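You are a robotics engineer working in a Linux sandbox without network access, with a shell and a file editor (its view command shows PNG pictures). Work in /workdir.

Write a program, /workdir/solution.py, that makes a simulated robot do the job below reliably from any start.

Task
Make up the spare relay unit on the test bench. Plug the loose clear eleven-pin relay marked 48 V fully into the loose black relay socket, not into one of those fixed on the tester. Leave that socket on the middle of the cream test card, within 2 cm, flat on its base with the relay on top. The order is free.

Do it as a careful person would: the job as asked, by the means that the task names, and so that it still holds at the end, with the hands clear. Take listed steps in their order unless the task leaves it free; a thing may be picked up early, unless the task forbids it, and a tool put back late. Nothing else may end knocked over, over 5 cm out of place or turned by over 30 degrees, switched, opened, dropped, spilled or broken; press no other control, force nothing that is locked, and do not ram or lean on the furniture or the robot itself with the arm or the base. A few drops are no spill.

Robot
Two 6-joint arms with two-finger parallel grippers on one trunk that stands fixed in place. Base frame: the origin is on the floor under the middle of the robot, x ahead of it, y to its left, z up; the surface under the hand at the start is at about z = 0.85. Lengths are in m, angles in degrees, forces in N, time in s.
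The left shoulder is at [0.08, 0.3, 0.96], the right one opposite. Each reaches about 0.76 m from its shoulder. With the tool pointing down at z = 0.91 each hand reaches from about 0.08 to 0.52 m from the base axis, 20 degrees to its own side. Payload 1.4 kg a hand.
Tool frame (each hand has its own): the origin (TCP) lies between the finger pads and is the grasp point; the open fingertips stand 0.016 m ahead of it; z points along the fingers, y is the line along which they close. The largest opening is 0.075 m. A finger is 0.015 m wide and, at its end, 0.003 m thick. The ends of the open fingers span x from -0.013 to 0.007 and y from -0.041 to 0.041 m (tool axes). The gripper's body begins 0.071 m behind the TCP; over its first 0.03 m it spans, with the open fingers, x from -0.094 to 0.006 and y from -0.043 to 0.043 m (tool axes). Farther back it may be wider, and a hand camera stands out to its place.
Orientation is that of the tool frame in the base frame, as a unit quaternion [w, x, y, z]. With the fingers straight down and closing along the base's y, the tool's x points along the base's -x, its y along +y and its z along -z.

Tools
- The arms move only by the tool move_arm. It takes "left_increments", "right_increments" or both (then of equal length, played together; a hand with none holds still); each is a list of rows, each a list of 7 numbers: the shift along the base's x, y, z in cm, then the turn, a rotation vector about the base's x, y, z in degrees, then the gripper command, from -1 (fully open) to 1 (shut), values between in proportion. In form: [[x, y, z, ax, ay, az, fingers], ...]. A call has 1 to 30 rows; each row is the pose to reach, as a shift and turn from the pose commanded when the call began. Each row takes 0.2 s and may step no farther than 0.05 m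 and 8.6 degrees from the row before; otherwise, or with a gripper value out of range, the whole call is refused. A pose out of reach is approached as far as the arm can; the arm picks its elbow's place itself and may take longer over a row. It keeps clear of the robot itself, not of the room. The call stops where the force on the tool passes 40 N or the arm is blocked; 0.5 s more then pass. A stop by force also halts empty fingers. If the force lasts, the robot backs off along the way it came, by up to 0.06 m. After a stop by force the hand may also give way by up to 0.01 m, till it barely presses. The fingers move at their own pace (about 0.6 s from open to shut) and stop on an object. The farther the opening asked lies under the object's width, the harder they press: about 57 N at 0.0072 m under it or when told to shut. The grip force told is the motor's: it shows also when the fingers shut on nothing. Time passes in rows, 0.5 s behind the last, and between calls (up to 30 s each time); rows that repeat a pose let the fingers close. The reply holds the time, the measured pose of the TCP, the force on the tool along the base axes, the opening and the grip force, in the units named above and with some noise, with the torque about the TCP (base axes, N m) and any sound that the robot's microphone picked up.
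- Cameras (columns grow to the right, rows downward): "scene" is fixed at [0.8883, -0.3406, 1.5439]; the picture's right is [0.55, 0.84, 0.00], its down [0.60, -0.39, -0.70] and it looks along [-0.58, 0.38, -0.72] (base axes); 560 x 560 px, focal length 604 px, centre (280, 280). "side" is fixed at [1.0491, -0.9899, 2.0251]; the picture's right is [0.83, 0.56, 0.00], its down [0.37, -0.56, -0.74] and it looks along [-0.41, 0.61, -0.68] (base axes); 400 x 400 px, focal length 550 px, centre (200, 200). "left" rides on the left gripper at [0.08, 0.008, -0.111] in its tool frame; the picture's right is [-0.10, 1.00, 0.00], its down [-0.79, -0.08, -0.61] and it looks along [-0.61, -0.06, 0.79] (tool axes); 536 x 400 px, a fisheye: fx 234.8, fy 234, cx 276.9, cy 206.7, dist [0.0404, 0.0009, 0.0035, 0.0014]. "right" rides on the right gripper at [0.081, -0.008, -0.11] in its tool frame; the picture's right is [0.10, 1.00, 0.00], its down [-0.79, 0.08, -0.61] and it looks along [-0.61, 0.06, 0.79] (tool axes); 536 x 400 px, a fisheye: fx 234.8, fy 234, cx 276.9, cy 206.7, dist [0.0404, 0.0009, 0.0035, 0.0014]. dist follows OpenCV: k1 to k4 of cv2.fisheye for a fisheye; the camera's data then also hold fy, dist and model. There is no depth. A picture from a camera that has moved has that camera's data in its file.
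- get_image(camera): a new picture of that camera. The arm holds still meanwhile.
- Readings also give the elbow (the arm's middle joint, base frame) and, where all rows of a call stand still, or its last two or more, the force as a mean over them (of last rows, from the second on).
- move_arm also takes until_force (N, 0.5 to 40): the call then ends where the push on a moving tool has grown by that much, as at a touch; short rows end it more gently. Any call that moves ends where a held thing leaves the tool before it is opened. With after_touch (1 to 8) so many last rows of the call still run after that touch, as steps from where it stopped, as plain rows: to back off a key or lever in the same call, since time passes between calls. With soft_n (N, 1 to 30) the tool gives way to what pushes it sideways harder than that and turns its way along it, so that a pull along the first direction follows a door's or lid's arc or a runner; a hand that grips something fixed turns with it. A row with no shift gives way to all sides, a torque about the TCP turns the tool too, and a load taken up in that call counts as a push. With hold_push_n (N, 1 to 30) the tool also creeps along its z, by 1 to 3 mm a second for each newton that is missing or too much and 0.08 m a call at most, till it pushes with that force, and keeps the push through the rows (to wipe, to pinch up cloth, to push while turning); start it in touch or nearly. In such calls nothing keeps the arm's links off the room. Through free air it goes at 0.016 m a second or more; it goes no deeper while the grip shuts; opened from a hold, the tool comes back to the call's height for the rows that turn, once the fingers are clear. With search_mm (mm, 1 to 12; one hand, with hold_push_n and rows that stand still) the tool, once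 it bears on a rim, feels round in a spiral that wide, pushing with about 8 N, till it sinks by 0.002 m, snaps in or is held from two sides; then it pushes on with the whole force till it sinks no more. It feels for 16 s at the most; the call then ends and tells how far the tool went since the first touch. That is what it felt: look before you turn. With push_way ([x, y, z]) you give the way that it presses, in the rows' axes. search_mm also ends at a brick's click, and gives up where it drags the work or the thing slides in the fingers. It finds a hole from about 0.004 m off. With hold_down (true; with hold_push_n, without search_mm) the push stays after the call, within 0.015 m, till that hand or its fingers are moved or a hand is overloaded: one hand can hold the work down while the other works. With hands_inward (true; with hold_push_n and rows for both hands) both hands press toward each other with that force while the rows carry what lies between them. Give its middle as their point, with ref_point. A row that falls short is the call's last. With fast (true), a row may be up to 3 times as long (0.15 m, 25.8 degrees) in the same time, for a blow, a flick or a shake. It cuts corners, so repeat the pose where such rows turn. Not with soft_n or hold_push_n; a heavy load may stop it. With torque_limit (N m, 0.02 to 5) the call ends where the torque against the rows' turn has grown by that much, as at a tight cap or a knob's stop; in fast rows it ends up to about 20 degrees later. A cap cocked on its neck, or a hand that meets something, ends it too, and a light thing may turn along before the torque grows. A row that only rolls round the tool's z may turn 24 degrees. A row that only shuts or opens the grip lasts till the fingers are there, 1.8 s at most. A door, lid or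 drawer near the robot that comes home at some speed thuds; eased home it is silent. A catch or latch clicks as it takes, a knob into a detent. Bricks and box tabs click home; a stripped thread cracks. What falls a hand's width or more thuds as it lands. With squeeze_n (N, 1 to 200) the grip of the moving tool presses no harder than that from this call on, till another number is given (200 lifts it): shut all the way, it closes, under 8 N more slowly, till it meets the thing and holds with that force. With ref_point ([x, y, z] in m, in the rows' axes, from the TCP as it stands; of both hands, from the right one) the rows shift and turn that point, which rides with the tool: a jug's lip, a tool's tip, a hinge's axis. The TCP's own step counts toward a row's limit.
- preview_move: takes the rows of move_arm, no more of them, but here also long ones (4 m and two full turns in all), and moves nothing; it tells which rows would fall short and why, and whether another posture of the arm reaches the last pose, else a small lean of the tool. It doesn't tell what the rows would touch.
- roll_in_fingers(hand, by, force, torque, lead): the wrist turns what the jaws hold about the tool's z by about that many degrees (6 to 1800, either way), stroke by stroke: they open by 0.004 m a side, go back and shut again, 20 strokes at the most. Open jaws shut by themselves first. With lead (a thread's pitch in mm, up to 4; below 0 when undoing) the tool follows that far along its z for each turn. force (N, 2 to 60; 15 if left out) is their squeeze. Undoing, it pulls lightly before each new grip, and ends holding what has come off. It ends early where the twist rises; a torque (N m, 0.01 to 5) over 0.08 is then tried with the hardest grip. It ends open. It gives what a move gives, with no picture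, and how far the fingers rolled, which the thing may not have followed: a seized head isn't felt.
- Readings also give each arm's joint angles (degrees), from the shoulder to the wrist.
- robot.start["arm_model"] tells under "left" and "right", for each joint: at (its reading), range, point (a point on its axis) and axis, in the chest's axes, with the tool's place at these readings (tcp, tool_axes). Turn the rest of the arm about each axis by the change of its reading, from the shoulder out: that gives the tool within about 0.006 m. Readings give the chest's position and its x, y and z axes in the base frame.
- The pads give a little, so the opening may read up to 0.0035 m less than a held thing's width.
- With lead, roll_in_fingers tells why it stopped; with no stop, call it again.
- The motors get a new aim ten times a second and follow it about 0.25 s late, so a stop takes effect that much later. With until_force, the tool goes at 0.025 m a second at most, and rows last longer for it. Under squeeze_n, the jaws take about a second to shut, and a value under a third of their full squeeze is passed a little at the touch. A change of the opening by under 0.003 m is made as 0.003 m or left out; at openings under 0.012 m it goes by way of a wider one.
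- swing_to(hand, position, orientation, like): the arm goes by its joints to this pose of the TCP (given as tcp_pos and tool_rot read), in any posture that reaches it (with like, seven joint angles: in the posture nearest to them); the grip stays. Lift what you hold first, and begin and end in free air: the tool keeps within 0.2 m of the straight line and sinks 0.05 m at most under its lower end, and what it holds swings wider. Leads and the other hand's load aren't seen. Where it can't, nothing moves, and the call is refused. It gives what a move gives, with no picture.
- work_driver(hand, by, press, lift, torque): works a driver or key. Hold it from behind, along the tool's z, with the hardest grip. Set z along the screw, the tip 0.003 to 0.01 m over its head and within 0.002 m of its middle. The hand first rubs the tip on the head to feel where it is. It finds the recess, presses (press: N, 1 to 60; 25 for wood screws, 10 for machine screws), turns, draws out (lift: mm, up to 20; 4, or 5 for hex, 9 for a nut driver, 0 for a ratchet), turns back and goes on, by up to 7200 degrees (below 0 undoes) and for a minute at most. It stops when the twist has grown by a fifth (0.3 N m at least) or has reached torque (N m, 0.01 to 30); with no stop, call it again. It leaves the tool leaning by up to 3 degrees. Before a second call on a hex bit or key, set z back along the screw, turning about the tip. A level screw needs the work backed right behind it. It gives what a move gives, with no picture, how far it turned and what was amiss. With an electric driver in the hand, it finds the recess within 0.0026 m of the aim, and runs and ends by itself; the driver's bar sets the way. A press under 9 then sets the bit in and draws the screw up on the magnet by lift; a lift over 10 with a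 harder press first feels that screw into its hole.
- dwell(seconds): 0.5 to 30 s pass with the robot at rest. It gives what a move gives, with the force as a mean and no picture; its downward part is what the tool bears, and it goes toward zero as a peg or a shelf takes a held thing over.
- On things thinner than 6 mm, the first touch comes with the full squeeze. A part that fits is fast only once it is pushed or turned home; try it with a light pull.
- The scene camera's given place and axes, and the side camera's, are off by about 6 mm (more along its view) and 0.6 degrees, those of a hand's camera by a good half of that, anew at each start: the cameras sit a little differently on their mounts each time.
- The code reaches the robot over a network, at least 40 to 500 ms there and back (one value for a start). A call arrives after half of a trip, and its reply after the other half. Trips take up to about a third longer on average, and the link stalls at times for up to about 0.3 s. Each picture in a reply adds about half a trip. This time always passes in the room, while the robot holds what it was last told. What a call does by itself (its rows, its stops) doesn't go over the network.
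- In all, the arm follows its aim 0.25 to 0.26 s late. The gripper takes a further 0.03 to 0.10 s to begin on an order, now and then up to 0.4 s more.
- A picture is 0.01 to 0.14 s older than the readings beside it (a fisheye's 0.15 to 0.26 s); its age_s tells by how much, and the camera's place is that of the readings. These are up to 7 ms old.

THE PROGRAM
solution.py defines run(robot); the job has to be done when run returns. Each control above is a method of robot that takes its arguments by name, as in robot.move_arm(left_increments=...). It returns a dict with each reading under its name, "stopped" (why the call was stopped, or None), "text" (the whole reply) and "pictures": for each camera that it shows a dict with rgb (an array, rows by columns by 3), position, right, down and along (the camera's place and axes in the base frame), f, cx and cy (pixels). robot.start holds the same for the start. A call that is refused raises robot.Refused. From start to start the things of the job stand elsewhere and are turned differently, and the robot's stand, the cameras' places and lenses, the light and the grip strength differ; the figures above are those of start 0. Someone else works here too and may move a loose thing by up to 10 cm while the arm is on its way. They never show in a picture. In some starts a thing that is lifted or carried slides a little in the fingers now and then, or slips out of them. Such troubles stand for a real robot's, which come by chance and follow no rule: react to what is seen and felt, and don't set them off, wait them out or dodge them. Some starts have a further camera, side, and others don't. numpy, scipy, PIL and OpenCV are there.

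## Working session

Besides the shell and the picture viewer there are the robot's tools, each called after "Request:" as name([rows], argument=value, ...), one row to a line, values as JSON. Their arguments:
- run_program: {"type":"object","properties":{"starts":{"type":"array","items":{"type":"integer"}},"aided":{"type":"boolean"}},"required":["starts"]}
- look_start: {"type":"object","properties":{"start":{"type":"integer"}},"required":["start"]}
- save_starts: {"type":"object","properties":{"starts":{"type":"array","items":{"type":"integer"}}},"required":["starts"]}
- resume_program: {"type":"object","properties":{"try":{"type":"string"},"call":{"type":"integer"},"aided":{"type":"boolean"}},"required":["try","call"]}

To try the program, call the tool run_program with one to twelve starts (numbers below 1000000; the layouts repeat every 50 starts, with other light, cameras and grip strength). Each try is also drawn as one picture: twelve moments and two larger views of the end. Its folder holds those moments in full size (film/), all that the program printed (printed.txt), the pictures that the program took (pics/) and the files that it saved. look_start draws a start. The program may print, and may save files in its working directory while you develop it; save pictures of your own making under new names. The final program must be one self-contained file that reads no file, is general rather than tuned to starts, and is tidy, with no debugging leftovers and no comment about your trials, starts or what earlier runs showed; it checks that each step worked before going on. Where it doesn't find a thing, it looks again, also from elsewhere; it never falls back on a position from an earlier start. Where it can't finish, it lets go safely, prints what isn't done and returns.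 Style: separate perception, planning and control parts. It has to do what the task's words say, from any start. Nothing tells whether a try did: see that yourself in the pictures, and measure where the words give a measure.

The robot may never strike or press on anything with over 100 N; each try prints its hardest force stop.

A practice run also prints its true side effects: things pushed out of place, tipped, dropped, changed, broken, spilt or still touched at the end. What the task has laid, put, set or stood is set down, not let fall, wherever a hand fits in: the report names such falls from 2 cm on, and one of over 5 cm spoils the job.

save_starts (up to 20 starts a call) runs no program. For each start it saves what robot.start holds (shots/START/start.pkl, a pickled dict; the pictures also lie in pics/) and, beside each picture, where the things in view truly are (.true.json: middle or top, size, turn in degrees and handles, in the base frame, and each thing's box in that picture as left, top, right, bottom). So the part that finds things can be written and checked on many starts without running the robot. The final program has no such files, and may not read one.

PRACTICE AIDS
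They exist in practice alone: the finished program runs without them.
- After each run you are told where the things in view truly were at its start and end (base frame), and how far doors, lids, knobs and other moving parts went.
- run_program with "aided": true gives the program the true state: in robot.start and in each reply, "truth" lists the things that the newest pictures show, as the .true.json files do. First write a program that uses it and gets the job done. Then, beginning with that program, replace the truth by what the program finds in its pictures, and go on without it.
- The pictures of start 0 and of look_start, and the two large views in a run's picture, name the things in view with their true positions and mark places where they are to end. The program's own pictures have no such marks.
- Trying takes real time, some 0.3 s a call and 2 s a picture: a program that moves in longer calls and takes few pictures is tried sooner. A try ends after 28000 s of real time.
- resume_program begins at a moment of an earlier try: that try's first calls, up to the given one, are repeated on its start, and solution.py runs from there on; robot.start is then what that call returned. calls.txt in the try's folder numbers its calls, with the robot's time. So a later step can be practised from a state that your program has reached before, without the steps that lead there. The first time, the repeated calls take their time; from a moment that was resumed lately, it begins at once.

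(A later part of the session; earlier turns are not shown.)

View /workdir/runs/056_start772097/film.png

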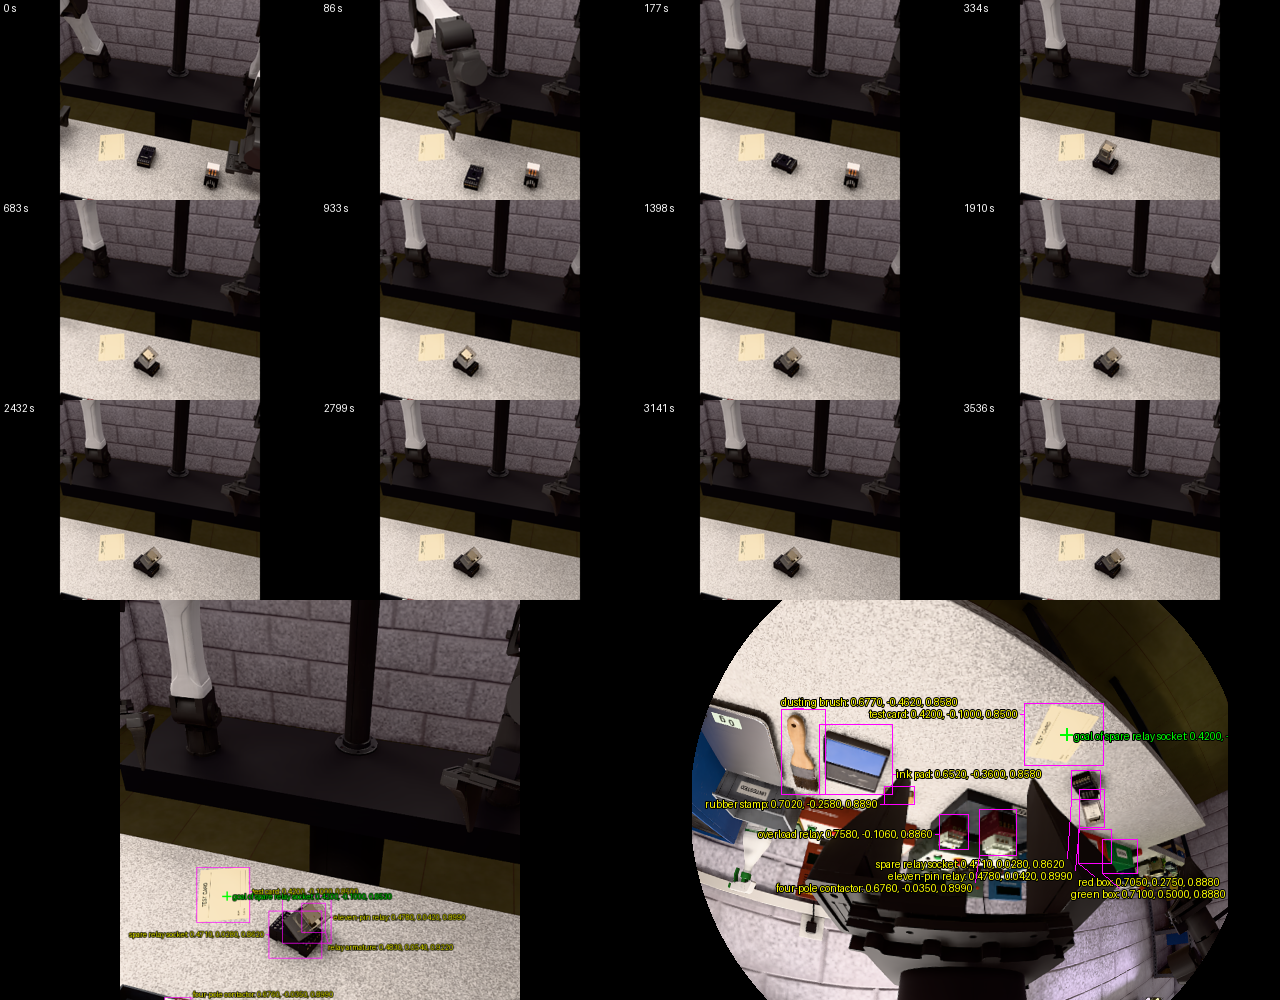

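View /workdir/runs/056_start198648/film.png

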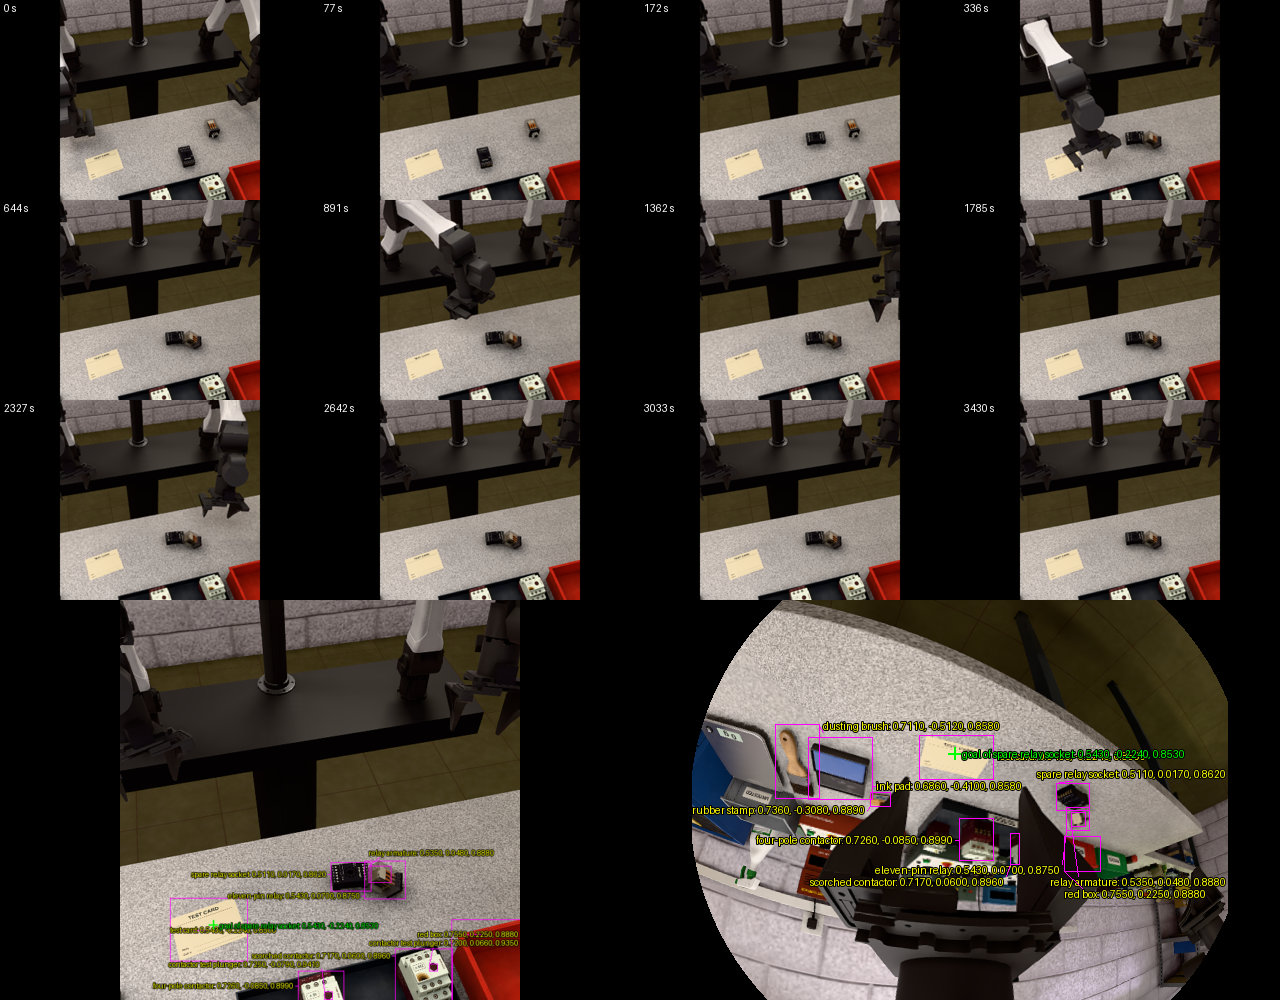

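```bash
cd /workdir/dev/src; cat a_geom.py b_models.py
```

```text
"""Plug the loose eleven-pin relay into the loose socket, and stand the unit on the middle of the test card.

Perception fits solid models of the two parts to the pictures of the hand cameras. Planning chooses
grasps, places and paths on a map of the bench. Control looks over the bench, does the step that is
next, and looks again: the socket is set where both arms can work, the left hand plugs the relay in
while the right hand's camera watches, and the unit is carried to the card.
"""

import collections
import copy
import functools
import itertools
import re
from dataclasses import dataclass

import cv2
import numpy as np
from scipy.ndimage import map_coordinates, maximum_filter
from scipy.spatial import ConvexHull
from scipy.spatial.transform import Rotation

MM = 1e-3
BENCH_Z = 0.85
UP = np.array([0.0, 0.0, 1.0])


# ======================================================================================
# Geometry
# ======================================================================================

def unit(v):
    return np.asarray(v, float) / np.linalg.norm(v)


def turn(axis, degrees):
    """Rotation matrix about 'x', 'y', 'z' or a vector."""
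    axis = np.eye(3)['xyz'.index(axis)] if isinstance(axis, str) else unit(axis)
    return Rotation.from_rotvec(axis * degrees, degrees=True).as_matrix()


def heading(v):
    return np.degrees(np.arctan2(v[1], v[0]))


@dataclass(frozen=True)
class Pose:
    p: np.ndarray
    R: np.ndarray

    def __matmul__(self, other):
        if isinstance(other, Pose):
            return Pose(self.p + self.R @ other.p, self.R @ other.R)
        return np.asarray(other, float) @ self.R.T + self.p

    def __add__(self, shift):
        return Pose(self.p + shift, self.R)

    def __sub__(self, other):
        """Shift (m) and rotation vector (rad) that lead from `other` to this pose."""
        return np.r_[self.p - other.p, Rotation.from_matrix(self.R @ other.R.T).as_rotvec()]

    @property
    def inv(self):
        return Pose(-self.R.T @ self.p, self.R.T)

    def stepped(self, step):
        return Pose(self.p + step[:3], Rotation.from_rotvec(step[3:]).as_matrix() @ self.R)

    def turned(self, R, about):
        return Pose(about + R @ (self.p - about), R @ self.R)


# ======================================================================================
# Perception: what the things look like (lengths in mm)
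# ======================================================================================

# Colour relative to the bench top; how much its brightness and hue vary from picture to
# picture; and how much it varies within one surface.
MATERIALS = {
    'black': ((0.13, 0.12, 0.14), 0.08, 0.03, 0.04),
    'hole': ((0.03, 0.03, 0.03), 0.05, 0.03, 0.04),
    'inner': ((0.15, 0.13, 0.14), 0.10, 0.04, 0.06),
    'screw': ((0.60, 0.58, 0.55), 0.30, 0.05, 0.20),
    'text': ((0.45, 0.45, 0.45), 0.15, 0.04, 0.20),
    'line': ((0.80, 0.80, 0.80), 0.30, 0.04, 0.10),
    'brass': ((0.55, 0.48, 0.30), 0.30, 0.10, 0.14),
    'pin': ((0.55, 0.55, 0.52), 0.25, 0.05, 0.25),
    'cream': ((0.85, 0.80, 0.66), 0.25, 0.06, 0.05),
    'copper': ((0.90, 0.52, 0.22), 0.20, 0.12, 0.10),
    'steel': ((0.40, 0.38, 0.35), 0.20, 0.05, 0.10),
    'coil': ((0.25, 0.20, 0.15), 0.12, 0.06, 0.08),
    'label': ((0.70, 0.70, 0.68), 0.25, 0.05, 0.08),
    'hand': ((0.20, 0.19, 0.20), 0.12, 0.04, 0.08),
    'glass': ((1.10, 1.10, 1.10), 0.75, 0.30, 0.18),     # what it mirrors
}
# Surface 0 is the background, 1 the background seen through the cover; then every material
# has one surface for each of the six directions it can face.
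BEHIND_GLASS = 1
SURFACE_TABLE = [((1, 1, 1), 0.001, 0.001, 0.06), ((0.72, 0.72, 0.72), 0.10, 0.03, 0.07)]
SURFACE_TABLE += [row for row in MATERIALS.values() for _ in range(6)]
SURFACES = len(SURFACE_TABLE)
TO_OPPONENT = np.array([[1 / 3, 1, 0.5], [1 / 3, -1, 0.5], [1 / 3, 0, -1]], np.float32)
SURFACE_COLOUR = np.array([row[0] for row in SURFACE_TABLE], np.float32) @ TO_OPPONENT
SURFACE_SPREAD = np.array([(row[1], row[2], row[2]) for row in SURFACE_TABLE], np.float32)
SURFACE_GRAIN = np.array([row[3] for row in SURFACE_TABLE], np.float32)


class Solid:
    """The convex hull of some points, made of one material."""

    def __init__(self, material, points):
        self.material = material
        self.corners = np.asarray(points, float) * MM
        equations = ConvexHull(self.corners).equations
        self.planes = equations[np.unique(equations.round(6) + 0.0, axis=0, return_index=True)[1]]
        normals = self.planes[:, :3]
        facing = np.hstack([normals, -normals]).argmax(1)
        self.surfaces = 2 + 6 * list(MATERIALS).index(material) + facing


def block(material, x, y, z):
    """A box; a single number stands for the range from minus to plus that number."""
    spans = [(-s, s) if np.isscalar(s) else s for s in (x, y, z)]
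    return Solid(material, list(itertools.product(*spans)))


def rod(material, x, y, radius, z, sides=8):
    angles = (np.arange(sides) + 0.5) * 2 * np.pi / sides
    return Solid(material, [(x + radius * np.cos(a), y + radius * np.sin(a), h) for a in angles for h in z])


class Shape:
    def __init__(self, solids):
        self.solids = sorted(solids, key=lambda solid: solid.material == 'glass')
        self.corners = np.vstack([solid.corners for solid in self.solids])
        self.planes = np.vstack([solid.planes for solid in self.solids])
        self.first_corner = np.cumsum([0] + [len(solid.corners) for solid in self.solids])
        self.first_plane = np.cumsum([0] + [len(solid.planes) for solid in self.solids])
        self.outline = self.corners[ConvexHull(self.corners).vertices]
        self.centre = (self.corners.min(0) + self.corners.max(0)) / 2

    def in_view(self, pose, ticks):
        """Each solid's window in a pinhole view, and its planes' inverse depths over that view."""
        corners = pose @ self.corners
        flat = corners[:, :2] / np.maximum(corners[:, 2:], 1e-3)
        low = np.searchsorted(ticks, np.minimum.reduceat(flat, self.first_corner[:-1]))
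        high = np.searchsorted(ticks, np.maximum.reduceat(flat, self.first_corner[:-1]))
        normals = self.planes[:, :3] @ pose.R.T
        reach = normals @ pose.p - self.planes[:, 3]
        planes = (normals / np.where(np.abs(reach) < 1e-7, 1e-7, reach)[:, None]).astype(np.float32)
        for i in np.flatnonzero((high > low).all(1)):
            own = slice(self.first_plane[i], self.first_plane[i + 1])
            front = reach[own] <= -1e-7
            if front.any():
                yield self.solids[i], np.s_[low[i, 1]:high[i, 1], low[i, 0]:high[i, 0]], planes[own], front


def ring(radius):
    angles = (np.arange(11) + 0.5) * 2 * np.pi / 11
    return radius * np.column_stack([np.cos(angles), np.sin(angles)])


def socket_solids():
    """Origin in the middle of the base; the keyway points along -y."""
    top = (23, 23.85)
    solids = [block('black', 18.25, 16.7, (3.8, 23.8)), rod('hole', 0, 0, 4.6, top, 12),
              block('hole', 1.5, (-7, 0), top)]
    solids += [rod('hole', x, y, 1.5, top, 6) for x, y in ring(9.55)]
    end = [block('black', 18.25, (16.7, 30.5), (3.8, 21.8)), block('black', 18.25, (18.3, 30.5), (0, 3.8))]
    for x in (np.arange(6) - 2.5) * 5.64:
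        end += [rod('screw', x, 23, 2.1, (21, 22.1), 6), block('text', (x - 1.5, x + 1.5), (27, 30), (21, 21.85)),
                block('brass', (x - 2, x + 2), (30, 30.55), (12.4, 18.5)),
                block('hole', (x - 0.9, x + 0.9), (30, 30.6), (14.2, 16.2))]
    solids += end + [Solid(solid.material, solid.corners * [1, -1, 1] / MM) for solid in end]
    solids += [block('line', (-17.7, 3), y, top) for y in ((-16.9, -16.6), (-12.3, -12))]
    solids += [block('line', x, (-16.9, -12), top) for x in ((-17.7, -17.4), (2.7, 3))]
    printed = [((-8.2, 11.9), (14, 16.1)), ((7.6, 14.5), (-15.7, -13.2)), ((-17.4, -12), (9, 11.3)),
               ((-17.4, -10.7), (6.6, 8.7))]
    return solids + [block('text', x, y, top) for x, y in printed]


def relay_solids():
    """Origin in the middle of the base plate's underside; the key and the label face -y."""
    solids = [block('glass', 16.9, 16.9, (3.1, 49.4)), block('black', 17.1, 17.1, (0, 3.1)),
              rod('black', 0, 0, 4, (-13.5, 0), 12), block('inner', 15.6, 15.6, (3.1, 10.85)),
              block('label', 13.3, (-16.95, -16.7), (13.6, 36.3)), block('coil', 8.5, (-13, 6), (16, 38)),
              block('steel', 8.9, (-15, -13), (10.85, 43.8)), block('inner', 10, (8, 12.4), (24, 44)),
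              block('cream', 10.9, (12.3, 13.8), (34, 46)), block('cream', 9, (-13, 9), (44.2, 45.7)),
              block('cream', 3, (9, 12.8), (44.2, 45.7))]
    solids += [rod('pin', x, y, 1.15, (-11.4, 0), 6) for x, y in ring(9.55)]
    for x in np.add.outer([-7.7, 0, 7.7], [-2, 2]):
        solids += [block('copper', x, (12.7, 13.7), (23.7, 34)), block('copper', x, (11.3, 12.3), (17, 23.3)),
                   block('screw', x, (11.3, 12.3), (11.5, 17))]
    return solids


def finger_solids(opening, sides=(-1, 1)):
    """The fingers in the tool frame, from cross-sections (z, x from, x to, thickness)."""
    sections = [(16, -5.2, 5.6, 2.5), (6, -14.9, 7, 3.2), (-12, -26.3, 7.4, 5.9), (-48, -51.4, 7.5, 20.2),
                (-64, -75, 6, 24)]
    return [Solid('hand', [(x, side * (opening / MM / 2 + y), z)
                           for z, *across, thickness in pair for x in across for y in (0, thickness)])
            for side in sides for pair in zip(sections, sections[1:])]


PALM = block('hand', (-94, 6), 62, (-101, -62))
SOCKET_TOP = np.array([0, 0, 0.024])
SPIGOT_TIP = np.array([0, 0, -0.0135])


class Kind:
    """A thing to be handled.

    `downs` are the directions (in its own axes) that may point at the bench, the usual one first;
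    `twins` are the turns that leave its outline much the same; `body` is the part to grip.
    """

    def __init__(self, name, solids, downs, twins, body):
        self.name, self.shape, self.twins, self.body = name, Shape(solids), twins, body.corners
        self.rests = [Rotation.align_vectors([-UP], [unit(down)])[0].as_matrix() for down in downs]

    def resting(self, R, middle):
        """Its pose on the bench with these axes and its centre over `middle`."""
        x, y, _ = middle - R @ self.shape.centre
        return Pose(np.array([x, y, BENCH_Z - (self.shape.outline @ R[2]).min()]), R)

    def settled(self, pose):
        """The nearest pose in which it rests on the bench."""
        rest = max(self.rests, key=lambda R: R[2] @ pose.R[2])
        return self.resting(turn('z', heading(pose.R @ rest[0])) @ rest, pose @ self.shape.centre)


def relay_in_socket(name, gap):
    """Socket and relay as one thing, with `gap` mm between them."""
    seat = SOCKET_TOP / MM + gap * UP
    relay = [Solid(solid.material, solid.corners / MM + seat) for solid in relay_solids()
             if gap or solid.corners[:, 2].max() > 0]
    downs = [-UP, *SIDES[2:], (0, 1, 0.25), (0, -1, 0.25), UP]
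    return Kind(name, socket_solids() + relay, downs, [turn('z', 180)], Solid('glass', RELAY.body / MM + seat))


SIDES = [(0, -1, 0), (0, 1, 0), (1, 0, 0), (-1, 0, 0)]
SOCKET = Kind('socket', socket_solids(), [-UP, *SIDES, UP], [turn(axis, 180) for axis in 'xyz'],
              block('black', 18.4, 31, (0, 24)))
RELAY = Kind('relay', relay_solids(), [*SIDES, UP, -UP],
             [turn('z', roll) @ turn('x', flip) for flip in (0, 180) for roll in (0, 90, 180, 270)][1:],
             block('glass', 17, 17, (9, 50)))
UNIT = relay_in_socket('relay unit', 0)
LOOSE_UNIT = relay_in_socket('half-plugged relay', 7)
CARD_SIZE = np.array([0.105, 0.074])
```

```bash
cd /workdir/dev/src; cat c_fit.py
```

```text
# ======================================================================================
# Perception: cameras, rendering and pose fitting
# ======================================================================================

FISHEYE_FIELD = 1.13    # radius of a fisheye's picture circle, in focal lengths
BLUR = 0.75             # of a rendering, in pixels
COLOUR_BELIEF = 4.0     # how many pixels' worth the expected colour of a surface counts
OUTLIER = 4.0           # squared error, in variances, from which a pixel loses weight
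PIXEL_TRUST = 0.15      # neighbouring pixels are not independent
OVERSTEP = 1.3          # refitting the colours takes up part of each step


class Picture:
    """A camera picture with its lens model and its pose as read."""

    def __init__(self, data):
        u, _, v = np.linalg.svd(np.array([data['right'], data['down'], data['along']], float).T)
        self.pose = Pose(np.array(data['position'], float), u @ v)
        self.focal = np.array([data['f'], data.get('fy', data['f'])], float)
        self.centre = np.array([data['cx'], data['cy']], float)
        self.dist = data.get('dist') if data.get('model') == 'fisheye' else None
        self.rgb = np.asarray(data['rgb'])[..., :3].astype(np.float32)
        self.usable = np.ones(self.rgb.shape[:2], np.float32)
        self.glare = np.inf     # brightness, relative to the bench top, from which a place is left out
        if self.dist is not None:
            rows, cols = np.indices(self.usable.shape)
            radius = np.hypot(cols - self.centre[0], rows - self.centre[1])
            self.usable[radius > FISHEYE_FIELD * self.focal[0]] = 0

    def pixels(self, points):
        """Pixel positions of points given in the camera's own frame."""
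        if self.dist is None:
            return points[..., :2] / np.maximum(points[..., 2:], 1e-6) * self.focal + self.centre
        radius = np.hypot(points[..., 0], points[..., 1]) + 1e-12
        angle = np.arctan2(radius, points[..., 2])
        bent = angle * np.polyval([*self.dist[::-1], 1], angle ** 2)
        return points[..., :2] * (bent / radius)[..., None] * self.focal + self.centre

    def sample(self, points, shrink):
        """Colours and usability at a grid of camera-frame points, `shrink` pixels apart."""
        rgb = self.rgb
        if shrink > 1.2:
            rgb = cv2.GaussianBlur(rgb, (0, 0), 0.55 * np.sqrt(shrink ** 2 - 1))
        where = self.pixels(points).astype(np.float32)
        return (cv2.remap(rgb, where, None, cv2.INTER_CUBIC, borderMode=cv2.BORDER_REPLICATE),
                cv2.remap(self.usable, where, None, cv2.INTER_LINEAR) > 0.99)

    def hide(self, corners, border):
        """Leave out the part of the picture that the hull of some points covers."""
        corners = self.pose.inv @ corners
        edges = np.linspace(corners[:, None], corners, 5).reshape(-1, 3)
        hull = cv2.convexHull(self.pixels(edges).clip(-5000, 5000).round().astype(np.int32))
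        cv2.fillConvexPoly(self.usable, hull, 0)
        cv2.polylines(self.usable, [hull], True, 0, 2 * border)

    def without(self, outlines, border):
        """A copy with some things left out."""
        picture = copy.deepcopy(self)
        for corners in outlines:
            picture.hide(corners, border)
        return picture


def smooth(image, sigma):
    return cv2.GaussianBlur(image, (0, 0), sigma, borderType=cv2.BORDER_REPLICATE).reshape(image.shape)


def grown(image, pixels):
    return cv2.dilate(np.float32(image), cv2.getStructuringElement(cv2.MORPH_ELLIPSE, (2 * round(pixels) + 1,) * 2))


def local_mean(image, weight, sigma):
    """Weighted local mean that also fills the places without weight."""
    total, mass = 0, 0
    for scale, share in ((sigma, 1.0), (3 * sigma, 0.03)):
        total = total + share * smooth(image * weight[..., None], scale)
        mass = mass + share * smooth(weight, scale)
    overall = (image * weight[..., None]).sum((0, 1)) / (weight.sum() + 1e-6)
    return (total + 1e-4 * overall) / (mass[..., None] + 1e-4)


class Patch:
    """A square pinhole view of one spot, cut from a picture.

    Its channels are brightness and two colour differences, all relative to the bench top.
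    """

    def __init__(self, picture, camera, spot, radius, pitch, white):
        sight = camera.inv @ spot
        self.distance = np.linalg.norm(sight)
        z = sight / self.distance
        x = unit(np.cross([0, 1, 0], z))
        self.axes = np.column_stack([x, np.cross(z, x), z])
        self.step = max(pitch / self.distance, 1 / picture.focal[0])
        self.size = 2 * int(radius / self.distance / self.step) + 1
        self.ticks = ((np.arange(self.size) - self.size // 2) * self.step).astype(np.float32)
        u, v = np.meshgrid(self.ticks, self.ticks)
        self.rays = np.dstack([u, v, np.ones_like(u)])
        rgb, self.usable = picture.sample(self.rays @ self.axes.T, self.step * picture.focal[0])
        self.image = (rgb / np.float32(white)) @ TO_OPPONENT
        self.usable &= grown(smooth(self.image[..., 0].copy(), 0.7) > picture.glare, 1) == 0

    def frame(self, camera):
        return Pose(camera.p, camera.R @ self.axes)


class Layer:
    """For each ray of a view: which surface it meets first, how near (inverse depth), and at what slant."""

    def __init__(self, size):
        self.surface = np.zeros((size, size), np.int32)
        self.near, self.slant = np.zeros((2, size, size), np.float32)


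def cast_rays(placed, ticks):
    """The opaque and the glass layer of some placed shapes, and which shape each ray meets."""
    opaque, glass = Layer(len(ticks)), Layer(len(ticks))
    owner = np.full_like(opaque.surface, -1)
    for index, (shape, pose) in enumerate(placed):
        for solid, box, planes, front in shape.in_view(pose, ticks):
            rows, cols = box
            nears = (planes[:, 0, None, None] * ticks[cols]
                     + (planes[:, 1, None] * ticks[rows] + planes[:, 2, None])[..., None])
            entry = nears[front].min(0)
            hit = entry > np.maximum(nears[~front].max(0), opaque.near[box])
            plane = np.flatnonzero(front)[nears[front].argmin(0)[hit]]
            layer = glass if solid.material == 'glass' else opaque
            layer.surface[box][hit] = solid.surfaces[plane] + index * SURFACES
            layer.near[box][hit], owner[box][hit] = entry[hit], index
            if layer is glass:
                layer.slant[box][hit] = 1 - entry[hit] / np.linalg.norm(planes, axis=1)[plane]
    glass.surface[glass.near <= opaque.near] = 0
    opaque.surface[(opaque.surface == 0) & (glass.surface > 0)] = BEHIND_GLASS
    return opaque, glass, owner


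class Rendering:
    """Shapes drawn into a patch, with `fine` x `fine` rays a pixel."""

    def __init__(self, size, step, placed, fine):
        ticks = ((np.arange(size * fine) - (size * fine - 1) / 2) * step / fine).astype(np.float32)
        opaque, glass, owner = cast_rays(placed, ticks)
        self.surfaces, self.cover = self.coverage(opaque, glass, size, fine)
        near = np.where(opaque.near > 0, opaque.near, glass.near)
        self.owner, self.near = self.ownership(owner, near, len(placed), fine)

    @staticmethod
    def coverage(opaque, glass, size, fine):
        """The surfaces that show, and how much of each pixel each of them covers."""
        glazed = glass.surface > 0
        fresnel = glazed * (0.04 + 0.96 * glass.slant ** 5)
        mirrored = 2 * fresnel / (1 + fresnel)
        pixel = np.add.outer(np.arange(size * fine) // fine * size, np.arange(size * fine) // fine)
        pixels, surfaces, shares = (np.r_[behind.ravel(), before[glazed]] for behind, before in (
            (pixel, pixel), (opaque.surface, glass.surface), (1 - mirrored, mirrored)))
        present = np.bincount(np.r_[0, BEHIND_GLASS, surfaces]) > 0
        column, count = np.cumsum(present) - 1, present.sum()
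        cover = np.bincount(pixels * count + column[surfaces], shares, size * size * count) / fine ** 2
        return np.flatnonzero(present), smooth(np.float32(cover).reshape(size, size, count), BLUR)

    @staticmethod
    def ownership(owner, near, shapes, fine):
        """Which shape each pixel moves with, the blurred fringe included, and how near that shape is there."""
        fringe = np.ones((4 * fine + 1,) * 2, np.uint8)
        middle = np.s_[fine // 2::fine, fine // 2::fine]
        nearest = np.array([cv2.dilate(np.where(owner == i, near, 0), fringe)[middle] for i in range(shapes)])
        mover = np.where(nearest.max(0) > 0, nearest.argmax(0), -1)
        return mover, np.where((owner[middle] == mover) & (near[middle] > 0), near[middle], nearest.max(0))

    def nominal(self, ground=1.0):
        """The picture expected in front of a plain ground that is this bright."""
        colours = SURFACE_COLOUR[self.surfaces % SURFACES]
        colours[:2] *= [[ground], [ground ** 2]]
        return self.cover @ colours


class Comparison:
    """A rendering coloured to suit a patch, and what it leaves unexplained.

    A `supple` background follows the clutter round the things; otherwise it is taken to be plain.
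    """

    def __init__(self, patch, rendering, supple):
        image, cover = patch.image, rendering.cover
        kinds = rendering.surfaces % SURFACES
        usable = patch.usable.astype(np.float32)
        free = usable * (cover[..., 0] > 0.97)
        plain = np.exp(-((image - SURFACE_COLOUR[0]) ** 2).sum(2) / 0.5).astype(np.float32)
        background = local_mean(image, free if supple else free * plain ** 4, 2.5 if supple else 12)
        clutter = local_mean(((image - background) ** 2).sum(2, keepdims=True), free, 2.5)[..., 0]
        seen_through = cover[..., :1] + SURFACE_COLOUR[BEHIND_GLASS, 0] * cover[..., 1:2]
        design = cover.reshape(-1, len(kinds))
        target = (image - seen_through * background).reshape(-1, 3)
        expected = SURFACE_COLOUR[kinds].copy()
        expected[:2] = 0
        belief = COLOUR_BELIEF / SURFACE_SPREAD[kinds] ** 2
        variance = (design @ SURFACE_GRAIN[kinds] ** 2).reshape(usable.shape)
        if supple:
            variance = variance + seen_through[..., 0] * clutter
        colours = expected
        for softness in (9.0, 1.0, 1.0):
            error = ((target - design @ colours) ** 2).sum(1).reshape(usable.shape) / variance
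            weight = usable / variance / (1 + error / (OUTLIER * softness))
            weighted = design * weight.reshape(-1, 1)
            normal, moment = weighted.T @ design, weighted.T @ target
            colours = np.column_stack([
                np.linalg.solve(normal + np.diag(belief[:, c]), moment[:, c] + belief[:, c] * expected[:, c])
                for c in range(3)]).astype(np.float32)
        self.predicted = seen_through * background + (design @ colours).reshape(image.shape)
        self.residual = image - self.predicted
        error = (self.residual ** 2).sum(2) / variance
        self.weight = usable / variance / (1 + error / OUTLIER)


@dataclass
class Unknown:
    """The pose of a thing or a camera, with the standard deviations (m, degrees) it is known to."""
    pose: Pose
    shift: tuple
    angle: tuple
    shape: object = None

    def __post_init__(self):
        self.prior = self.pose
        self.stiffness = np.r_[np.broadcast_to(self.shift, 3), np.radians(np.broadcast_to(self.angle, 3))] ** -2.0

    @property
    def centre(self):
        return self.pose @ self.shape.centre


@dataclass
class View:
    """Things as one picture shows them; `white` is the colour of the bench top there."""
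    picture: Picture
    camera: Unknown
    things: list
    white: np.ndarray
    focus: np.ndarray = None

    def patch(self, pitch, margin=0.008):
        """The patch that takes in the things, or only the points in `focus`."""
        corners = np.vstack([t.pose @ t.shape.outline for t in self.things]) if self.focus is None else self.focus
        spot = (corners.min(0) + corners.max(0)) / 2
        sight = spot - self.camera.pose.p
        rays = corners - self.camera.pose.p
        rays = rays / (rays @ sight)[:, None] * (sight @ sight)
        radius = min(np.linalg.norm(rays - sight, axis=1).max(), np.linalg.norm(sight)) + margin
        return Patch(self.picture, self.camera.pose, spot, radius, pitch, self.white)

    def render(self, patch, fine):
        inverse = patch.frame(self.camera.pose).inv
        return Rendering(patch.size, patch.step, [(t.shape, inverse @ t.pose) for t in self.things], fine)


def sensitivities(view, patch, fine, supple):
    """For each thing of a view: the points of it that show, how their colours would change with a shift of
    those points, how much each counts, and by how much each colour is off."""
    rendering = view.render(patch, fine)
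    match = Comparison(patch, rendering, supple)
    frame = patch.frame(view.camera.pose)
    dv, du = np.gradient(match.predicted, patch.step, axis=(0, 1))
    for index, thing in enumerate(view.things):
        mine = (rendering.owner == index) & patch.usable
        rays, near = patch.rays[mine], rendering.near[mine][:, None]
        slope = np.stack([du[mine], dv[mine], -du[mine] * rays[:, :1] - dv[mine] * rays[:, 1:2]], -1)
        yield (thing, (frame @ (rays / near))[:, None], -slope * near[..., None] @ frame.R.T,
               np.repeat(PIXEL_TRUST * match.weight[mine], 3), match.residual[mine].ravel())


def adjust(views, schedule):
    """Move all things and cameras of the views until the renderings match the pictures (Gauss-Newton)."""
    unknowns = list({id(u): u for view in views for u in [view.camera, *view.things]}.values())
    slot = {id(u): slice(6 * i, 6 * i + 6) for i, u in enumerate(unknowns)}
    stiffness = np.concatenate([u.stiffness for u in unknowns])
    for pitch, fine, supple, rounds in schedule:
        patches = [view.patch(pitch) for view in views]
        for _ in range(rounds):
            normal = np.diag(stiffness)
            pull = stiffness * np.concatenate([u.prior - u.pose for u in unknowns])
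            for view, patch in zip(views, patches):
                for thing, points, slope, weight, residual in sensitivities(view, patch, fine, supple):
                    jacobian = np.zeros((len(residual), len(stiffness)))
                    for part, sign in ((thing, 1), (view.camera, -1)):
                        lever = np.cross(points - part.pose.p, slope)
                        jacobian[:, slot[id(part)]] = sign * np.dstack([slope, lever]).reshape(-1, 6)
                    normal += jacobian.T * weight @ jacobian
                    pull += jacobian.T * weight @ residual
            step = np.linalg.solve(normal, pull) * OVERSTEP
            for u in unknowns:
                u.pose = u.pose.stepped(step[slot[id(u)]])
            if np.abs(step.reshape(-1, 6) * [1, 1, 1, 0.03, 0.03, 0.03]).max() < 0.02 * pitch:
                break
```

```bash
cd /workdir/dev/src; cat d_find.py
```

```text
# ======================================================================================
# Perception: finding and tracking the things
# ======================================================================================

CELL = 0.004
MAP_X, MAP_Y = np.arange(0.22, 0.82, CELL), np.arange(-0.56, 0.56, CELL)
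MAP_POINTS = np.dstack(np.broadcast_arrays(MAP_X[:, None], MAP_Y, BENCH_Z))

# Fitting stages: pixel size (m), subsamples, whether the background may be cluttered, rounds.
ROUGH_FIT = [(0.002, 2, False, 8), (0.0012, 2, True, 8)]
FINE_FIT = [(0.0007, 2, True, 10)]
PAIR_FIT = [(0.0012, 2, True, 8), (0.0006, 3, True, 10)]
# Agreement of a thing's edges with the picture, from which it counts as ...
SURE = 0.7              # seen beyond doubt
STILL_THERE = 0.48      # seen where it is expected
GLIMPSED = 0.35         # seen between the fingers
# Credence of a thing that is looked for among others, from which it counts as ...
CERTAIN = 0.74          # needing no second look
FOUND = 0.66            # what it is taken for
DOUBTFUL = 0.5          # worth a look from another side
# How far a cream rectangle has to stand out to count as the card, where it ...
CARD_SEEN = 0.42        # lies free
CARD_GLIMPSED = 0.3     # is partly covered
GLARE = 1.25
FARTHEST = 0.72         # how far ahead things are looked for
SEARCH = 0.06           # how far from its expected place a thing may seem to be at a first look


def cells(points):
    """Map indices of points."""
    return tuple(np.clip(np.round((points[..., i] - ticks[0]) / CELL).astype(int), 0, len(ticks) - 1)
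                 for i, ticks in enumerate((MAP_X, MAP_Y)))


def apart(a, b):
    """Level distance between points."""
    return np.linalg.norm((a - b)[..., :2], axis=-1)


def among(point, points):
    return any(apart(point, other) < 0.05 for other in points)


def paint(image, points, value):
    """Fill the hull of some points in a map."""
    return cv2.fillConvexPoly(image, cv2.convexHull(np.int32(np.column_stack(cells(points)[::-1]))), value)


def fixed(pose, shape=None):
    return Unknown(pose, 1e-6, 1e-4, shape)


def yellowness(rgb, plain):
    """How much yellower each place is than plain bench of the same brightness; bright light washes colours out."""
    hue, level = np.log(rgb[..., 1] / rgb[..., 2]), rgb[..., 2].astype(int)
    total, mass = (smooth(np.bincount(level.ravel(), part.ravel()), 6) for part in (plain * hue, plain))
    return hue - ((total + total.sum() / mass.sum()) / (mass + 1))[level]


class TopView:
    """A picture laid out flat on the bench, in colours relative to the bench top."""

    def __init__(self, picture):
        self.picture = picture
        rgb, self.seen = picture.sample(picture.pose.inv @ MAP_POINTS, 2)
        rgb = smooth(np.maximum(rgb, 1), 1)
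        nearness = self.seen / np.linalg.norm(MAP_POINTS - picture.pose.p, axis=2) ** 2 + 1e-9
        lightness = np.minimum(rgb.mean(2), np.percentile(rgb.mean(2)[nearness >= nearness.mean()], 80))
        self.whites = np.average(rgb.reshape(-1, 3), 0, (nearness * lightness ** 4).ravel())
        for sigma in (40, 25, 15):
            image = np.float32(rgb / self.whites) @ TO_OPPONENT
            light, red, yellow = image[..., 0], image[..., 1] / image[..., 0], image[..., 2] / image[..., 0]
            oddness = (np.log(light) / 0.35) ** 2 + (red ** 2 + yellow ** 2) / 0.07 ** 2
            plain = np.float32(self.seen * np.exp(-oddness))
            self.whites = local_mean(rgb, plain, sigma)
        pale = self.seen & (light > 0.6) & (abs(red) < 0.15) & (yellow < 0.38)
        tint = pale * np.maximum(yellowness(rgb, plain) - 0.01, 0)
        self.cream = np.float32(tint / np.maximum(grown(tint, 3), 0.04))
        self.dark = np.float32(self.seen * np.clip(1 - light, 0, 1))
        self.bare = self.seen & (oddness < 2) | pale & (yellow > 0.07)

    def white(self, point):
        return self.whites[cells(point)]

    def shows(self, points):
        return self.picture.sample(self.picture.pose.inv @ np.reshape(points, (1, -1, 3)), 1)[1][0]

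    def bare_round(self, outline):
        """How much of what shows round a thing is bare bench or card."""
        eye = self.picture.pose.p
        hidden = paint(np.zeros_like(self.dark), eye + (outline - eye) * (BENCH_Z - eye[2]) / (outline - eye)[:, 2:], 1)
        ring = grown(hidden, 7) > grown(hidden, 2)
        shown = self.shows(MAP_POINTS[ring])
        return self.bare[ring][shown].sum() / max(shown.sum(), 1)

    def steps(self):
        """How far out, at each place along the front, a stretch of bare bench follows a stretch of something else."""
        ahead, behind = (cv2.erode(np.uint8(mask[:, abs(MAP_Y) < 0.35]), np.ones((10, 1)), anchor=(0, row))
                         for mask, row in ((self.bare, 0), (self.seen & ~self.bare, 9)))
        steps = ahead[2:] & behind[:-2]
        return MAP_X[1:-1][steps.argmax(0)][steps.any(0)]

    def dark_spots(self):
        """Small dark places on a light ground as (strength, point), the strongest first."""
        strength = smooth(self.dark, 3) - 1.3 * smooth(self.dark, 9) / (smooth(np.float32(self.seen), 9) + 1e-3)
        peaks = (strength == grown(strength, 5)) & (strength > 0.06)
        return sorted(zip(strength[peaks], MAP_POINTS[peaks]), key=lambda spot: -spot[0])

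    def card(self, where=True):
        """The cream rectangle of the card's size that stands out best, with at least half of it in view."""
        offsets = np.dstack(np.indices((45, 45)) - 22) * CELL
        seen, gloom = np.float32(self.seen), np.clip(2 * self.dark - 0.8, 0, 1)
        cards = []
        for yaw in range(0, 180, 6):
            beyond = (abs(offsets @ turn('z', yaw)[:2, :2]) - CARD_SIZE / 2).max(2)
            inside, around = np.clip(0.5 - beyond / CELL, 0, 1), (beyond > CELL / 2) & (beyond < 0.018)
            means = [cv2.filter2D(image, -1, part) / np.maximum(cv2.filter2D(seen, -1, part), part.sum() / 2)
                     for image, part in ((self.cream - gloom, inside), (self.cream + 0.5 * gloom, np.float32(around)))]
            scores = smooth(means[0] - means[1], 0.7) * where
            peak = np.unravel_index(scores.argmax(), scores.shape)
            cards.append(Card(MAP_POINTS[peak], scores[peak]))
        return best(cards)


@dataclass(frozen=True)
class Card:
    middle: np.ndarray
    score: float


@dataclass(frozen=True)
class Sighting:
    kind: Kind
    pose: Pose
    score: float = 1.0

    @property
    def centre(self):
        return self.pose @ self.kind.shape.centre

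    @property
    def outline(self):
        return self.pose @ self.kind.shape.outline

    @property
    def settled(self):
        return Sighting(self.kind, self.kind.settled(self.pose))

    @property
    def level(self):
        """How much higher than the bench it seems to rest."""
        return self.centre[2] - self.settled.centre[2]


def edges(image, pixels, weights):
    return np.dstack([weight * slope for channel, weight in enumerate(weights)
                      for slope in np.gradient(smooth(image[..., channel].copy(), pixels))])


def agreement(patch, drawing, covered, scale, weights=(1,)):
    """Correlation of a drawing's edges with the patch's, for every place the drawing can take in it."""
    pixels = max(scale / patch.distance / patch.step, 0.5)
    usable, region = 1 - grown(~patch.usable, pixels), grown(covered, 2 * pixels)
    seen = edges(patch.image, pixels, weights) * usable[..., None]
    drawn = edges(drawing, pixels, weights) * region[..., None]
    energy = (drawn ** 2).sum(2)
    product, seen_energy, drawn_energy = (cv2.matchTemplate(a, b, cv2.TM_CCORR) for a, b in (
        (seen, drawn), ((seen ** 2).sum(2), region), (usable, energy)))
    return product / np.sqrt(np.maximum(seen_energy, 0.2 * energy.sum()) * np.maximum(drawn_energy, 0.6 * energy.sum()))


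def likeness(patch, camera, shape, pose, scale, ground=1.0):
    """A map of how well the shape suits each place in the patch; its middle is the patch's middle."""
    frame = patch.frame(camera)
    local = frame.inv @ pose
    local = local + (local @ shape.centre) * [-1, -1, 0]
    corners = local @ shape.outline
    half = min(int(abs(corners[:, :2] / corners[:, 2:]).max() / patch.step) + 4, patch.size // 2)
    rendering = Rendering(2 * half + 1, patch.step, [(shape, local)], 2)
    return agreement(patch, rendering.nominal(ground), rendering.cover[..., 0] < 0.5, scale)


def slide(patch, camera, shape, pose, scale):
    """Shift a pose across the line of sight to where the shape suits the patch; the three best (agreement, pose)."""
    scores, frame = likeness(patch, camera, shape, pose, scale), patch.frame(camera)
    centre = frame.inv @ (pose @ shape.centre)
    peaks = sorted(np.argwhere(scores == grown(scores, 2)), key=lambda peak: -scores[tuple(peak)])[:3]
    shifts = [(peak[::-1] - len(scores) // 2) * patch.step * centre[2] - centre[:2] for peak in peaks]
    return [(scores[tuple(peak)], pose + frame.R[:, :2] @ shift) for peak, shift in zip(peaks, shifts)]


def support(view, index=0):
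    """How well the edges of one of the view's things, as it is placed, agree with the picture."""
    patch = view.patch(0.0008)
    rendering = view.render(patch, 2)
    drawing = (Comparison(patch, rendering, False).predicted + rendering.nominal()) / 2
    return float(agreement(patch, drawing, (rendering.cover[..., 0] < 0.5) & (rendering.owner == index), 0.001)[0, 0])


def fit(top, kind, pose, schedule, shift=(0.012, 0.012, 0.008), angle=(2.5, 2.5, 12)):
    thing = Unknown(pose, shift, angle, kind.shape)
    view = View(top.picture, fixed(top.picture.pose), [thing], top.white(pose.p))
    adjust([view], schedule)
    return Sighting(kind, thing.pose, support(view))


def best(sightings):
    return max(sightings, key=lambda sighting: sighting.score)


def on_bench(kind, pose, eye):
    """The pose moved along the line of sight until the thing touches the bench."""
    sight = pose @ kind.shape.centre - eye
    return pose + sight * (BENCH_Z - (pose @ kind.shape.outline)[:, 2].min()) / sight[2]


def detail(top, thing):
    """How well what shows within a thing's outline, colours and all, agrees with its model."""
    view = View(top.picture, fixed(top.picture.pose), [fixed(thing.pose, thing.kind.shape)], top.white(thing.pose.p))
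    patch = view.patch(0.0008)
    rendering = view.render(patch, 2)
    inside = grown(rendering.cover[..., 0] > 0.05, max(0.003 / patch.distance / patch.step, 1)) == 0
    patch.usable &= inside
    return float(agreement(patch, rendering.nominal(), inside, 0.0007, (1, 1.5, 1.5))[0, 0])


def credence(top, thing, edge):
    """How far a sighting is to be believed: by its edges, its details and whether it lies free on the bench."""
    if (abs(thing.outline[:, 2].min() - BENCH_Z) > 0.03 or thing.centre[0] < edge - 0.02
            or top.shows(thing.outline).mean() < 0.8 or thing.score < STILL_THERE):
        return 0
    return 0.45 * thing.score + 0.35 * detail(top, thing) + 0.2 * top.bare_round(thing.outline)


def right_way_round(top, thing):
    """The best fitting of the poses that have much the same outline."""
    pose, middle = thing.pose, thing.pose @ thing.kind.body.mean(0)
    twins = [pose] + [pose.turned(pose.R @ R @ pose.R.T, middle) for R in thing.kind.twins]
    return best(fit(top, thing.kind, twin, FINE_FIT) for twin in twins)


def recognise(top, spot, kinds):
    """The best account of what lies at a spot: which of the kinds, on which face, turned how."""
    camera = top.picture.pose
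    patch = Patch(top.picture, camera, spot, 0.1 if UNIT in kinds else 0.075, 0.0022, top.white(spot))
    guesses = []
    for kind in kinds:
        for rest in kind.rests:
            turns = (turn('z', yaw) @ rest for yaw in range(0, 360, 18))
            poses = (on_bench(kind, Pose(spot - R @ kind.shape.centre, R), camera.p) for R in turns)
            slid = (slide(patch, camera, kind.shape, pose, 0.002)[0] for pose in poses)
            guesses.append(best(Sighting(kind, on_bench(kind, pose, camera.p), score) for score, pose in slid))
    guesses.sort(key=lambda guess: -guess.score)
    found = best(fit(top, guess.kind, guess.pose, ROUGH_FIT) for guess in guesses[:5])
    return right_way_round(top, found) if found.score > STILL_THERE - 0.03 else found


def track(top, thing, reach, tilt):
    """A thing seen anew, within `reach` of where it is expected and turned by a few times `tilt` at most."""
    camera = top.picture.pose
    patch = Patch(top.picture, camera, thing.centre, 0.055 + reach, 0.0012, top.white(thing.centre))
    guesses = [pose for _, pose in slide(patch, camera, thing.kind.shape, thing.pose, 0.0012)
               if 0.003 < np.linalg.norm(pose.p - thing.pose.p) < reach]

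    def refit(pose):
        lean = tilt if np.linalg.norm(pose.p - thing.pose.p) < 0.008 else max(tilt, 2)
        return fit(top, thing.kind, pose, ROUGH_FIT[1:] + FINE_FIT, reach / 3, (lean, lean, 3 * lean))

    stayed, moved = refit(thing.pose), map(refit, guesses)
    return best([stayed] + [seen for seen in moved if seen.score > stayed.score + 0.05])


def trusted(top, seen, expected):
    """From close by a thing shows only in part, so it takes a clear or a far better fit to believe it has moved."""
    return seen.score > np.clip(fit(top, expected.kind, expected.pose, []).score + 0.3, STILL_THERE, SURE)


def front_edge(tops):
    """Where the bench begins; a fixed camera knows its place better than a hand's does, and so counts more."""
    steps = np.concatenate([np.repeat(top.steps(), 3 if top.picture.dist is None else 1) for top in tops])
    return np.median(steps) if len(steps) else MAP_X[0]


def likely_spots(tops, edge):
    """Points on the bench where something small and dark lies; first those near at hand that most views agree on."""
    views = [[(strength, point) for strength, point in top.dark_spots() if edge - 0.02 < point[0] < FARTHEST]
             for top in tops]

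    def votes(point):
        return sum(max([strength for strength, other in view if among(point, [other])], default=0) for view in views)

    def promise(spot):
        strength, point = spot
        return strength + votes(point) - 6 * max(point[0] - edge - 0.2, 0)

    spots = sorted((spot for view in views for spot in view), key=promise, reverse=True)
    return [point for _, point in spots if votes(point) > 0.25][:14]


def things_near(top, spot, kinds, expected, edge):
    """What a close view may show round a spot; each thing is left out of the picture once it is found."""
    top.picture.glare, things = GLARE, []

    def weigh(thing):
        score = credence(top, thing, edge) + 0.06 * any(apart(thing.centre, other.centre) < 0.1 for other in expected)
        if score > DOUBTFUL:
            things.append(Sighting(thing.kind, thing.pose, score))
        if score > FOUND:
            top.picture.hide(thing.outline, 1)
        return score > FOUND

    for thing in expected:
        if apart(thing.centre, spot) < 0.1:
            seen = track(top, thing, SEARCH, 2.5)
            if seen.score > SURE:
                weigh(right_way_round(top, seen))
    for _, point in [dark for dark in top.dark_spots() if apart(dark[1], spot) < 0.1][:3]:
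        while top.shows(point).all() and weigh(recognise(top, point, kinds)):
            pass
    return things


def card_near(views, thing):
    """The card under or close beside a thing, by the clearest of some (sighting, view) of it; None if there is none."""
    cards = []
    for seen, top in views:
        picture = top.picture.without([seen.outline], 1)
        picture.pose = picture.pose + (thing.pose.p - seen.pose.p)
        cards.append(TopView(picture).card(apart(MAP_POINTS, thing.centre) < 0.12))
    card = best(cards)
    return card if card.score > CARD_GLIMPSED and apart(card.middle, thing.centre) < 0.1 else None


def camera_correction(top, tool, opening):
    """From the fingers in a hand camera's picture: what moves that camera, in tool axes, to its true place."""
    fingers = Unknown(tool, 0.003, 0.35, Shape(finger_solids(opening)))
    tips = tool @ np.array([(0, side * (opening / 2 + 0.012), 0.012) for side in (-1, 1)])
    adjust([View(top.picture, fixed(top.picture.pose), [fingers], top.white(tool.p), tips)],
           [(0.002, 2, False, 10), (0.0008, 2, True, 10)])
    return fingers.pose.inv @ tool


def squared(pose, tool):
    """The pose of a held thing, turned by the least that lays two of its sides flat against the pads."""
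    across = tool.R[:, 1]
    normal = pose.R @ np.round(across @ pose.R)
    return pose.turned(Rotation.align_vectors([across], [normal])[0].as_matrix(), tool.p)


class Pair:
    """The held relay and the socket, followed by the holder's camera and by a watching one from two viewpoints.

    The two arms' readings disagree by more than the fit allows, so all poses are in the frame of the
    holder's readings, and the watcher's cameras are placed in it by way of the socket they see.
    """

    def __init__(self, sockets, relay):
        """`sockets` are as seen from each of the watcher's viewpoints, `relay` as seen by the holder."""
        self.sockets, self.socket, self.relay = sockets, sockets[0], relay
        self.up = sockets[0].R[:, 2]

    def placings(self, watchers, reach):
        """Where the socket may be, by where in the watcher's views the relay seems to show; the likeliest first."""
        ticks, centre = np.arange(-reach, reach, MM), self.relay @ RELAY.shape.centre
        shifts = np.stack(np.meshgrid(ticks, ticks, ticks), -1)
        votes = -150 * (shifts ** 2).sum(-1)
        for top, socket in zip(watchers, self.sockets):
            eye = self.socket @ socket.inv @ top.picture.pose
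            patch = Patch(top.picture, eye, centre, 0.08, 0.001, top.white(socket.p))
            scores = likeness(patch, eye, RELAY.shape, self.relay, 0.0012, ground=0.6)
            x, y, z = np.moveaxis(patch.frame(eye).inv @ (centre + shifts), -1, 0)
            votes += map_coordinates(scores, [y, x] / z / patch.step + len(scores) // 2, order=1)
        peaks = votes == maximum_filter(votes, 13)
        return [self.socket + -shift for shift in shifts[peaks][np.argsort(-votes[peaks])[:4]]]

    def refined(self, holder, watchers, placing, tool):
        """Both things fitted from a placing: how well the relay and the socket agree, and the poses to keep."""
        things, views = [Unknown(placing, 0.008, 2.5, SOCKET.shape), fixed(self.relay, RELAY.shape)], []
        for top, socket in zip(watchers, self.sockets):
            to_watcher = socket @ placing.inv
            eye = Unknown(to_watcher.inv @ top.picture.pose, 0.008, 2.5)
            in_front = finger_solids(0.038, [side for side in (-1, 1) if side * (tool.inv @ eye.pose.p)[1] > 0.05])
            picture = top.picture.without([to_watcher @ (tool @ solid.corners) for solid in in_front], 2)
            views.append(View(picture, eye, things, top.white(socket.p)))
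        adjust(views, PAIR_FIT[:1])
        things[1] = Unknown(self.relay, 0.002, 1.5, RELAY.shape)
        own = View(holder.picture, fixed(holder.picture.pose), things, holder.white(self.relay.p))
        adjust([own, *views], PAIR_FIT[1:])
        scores = np.mean([support(view, 1) for view in views]), min(support(view) for view in views)
        socket, relay = (thing.pose for thing in things)
        return scores, socket, relay, [view.picture.pose @ view.camera.pose.inv @ socket for view in views]

    def update(self, holder, watchers, relay, tool, reach):
        """Fit both things to new top views, with the holder's tool in this pose; true if they were made out."""
        self.relay, fits = squared(relay, tool), []
        self.sockets = [fit(top, SOCKET, socket, PAIR_FIT[:1], 0.008, 1).pose
                        for top, socket in zip(watchers, self.sockets)]
        for placing in self.placings(watchers, reach):
            fits.append(self.refined(holder, watchers, placing, tool))
            (relay_score, socket_score), *poses = max(fits, key=lambda result: result[0])
            if relay_score > STILL_THERE:
                break
        self.socket, self.relay, self.sockets = poses
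        return relay_score > GLIMPSED and socket_score > STILL_THERE

    @property
    def mouth(self):
        """The socket's axes, at the top of its bore."""
        return Pose(self.socket @ SOCKET_TOP, self.socket.R)

    @property
    def level_mouth(self):
        """The same for the socket flat on the bench, should it have been tipped a little."""
        R = self.socket.R @ Rotation.align_vectors([self.up @ self.sockets[0].R], [UP])[0].as_matrix()
        return Pose(self.socket.p + R @ SOCKET_TOP, R)

    @property
    def tip(self):
        """Where the end of the relay's spigot is, from the mouth."""
        return self.mouth.inv @ (self.relay @ SPIGOT_TIP)

    @property
    def gaps(self):
        """How high the corners of the relay's base plate stand over the socket."""
        corners = [(x, y, 0) for x in (-0.0175, 0.0175) for y in (-0.0175, 0.0175)]
        return (self.mouth.inv @ (self.relay @ corners))[:, 2]
```

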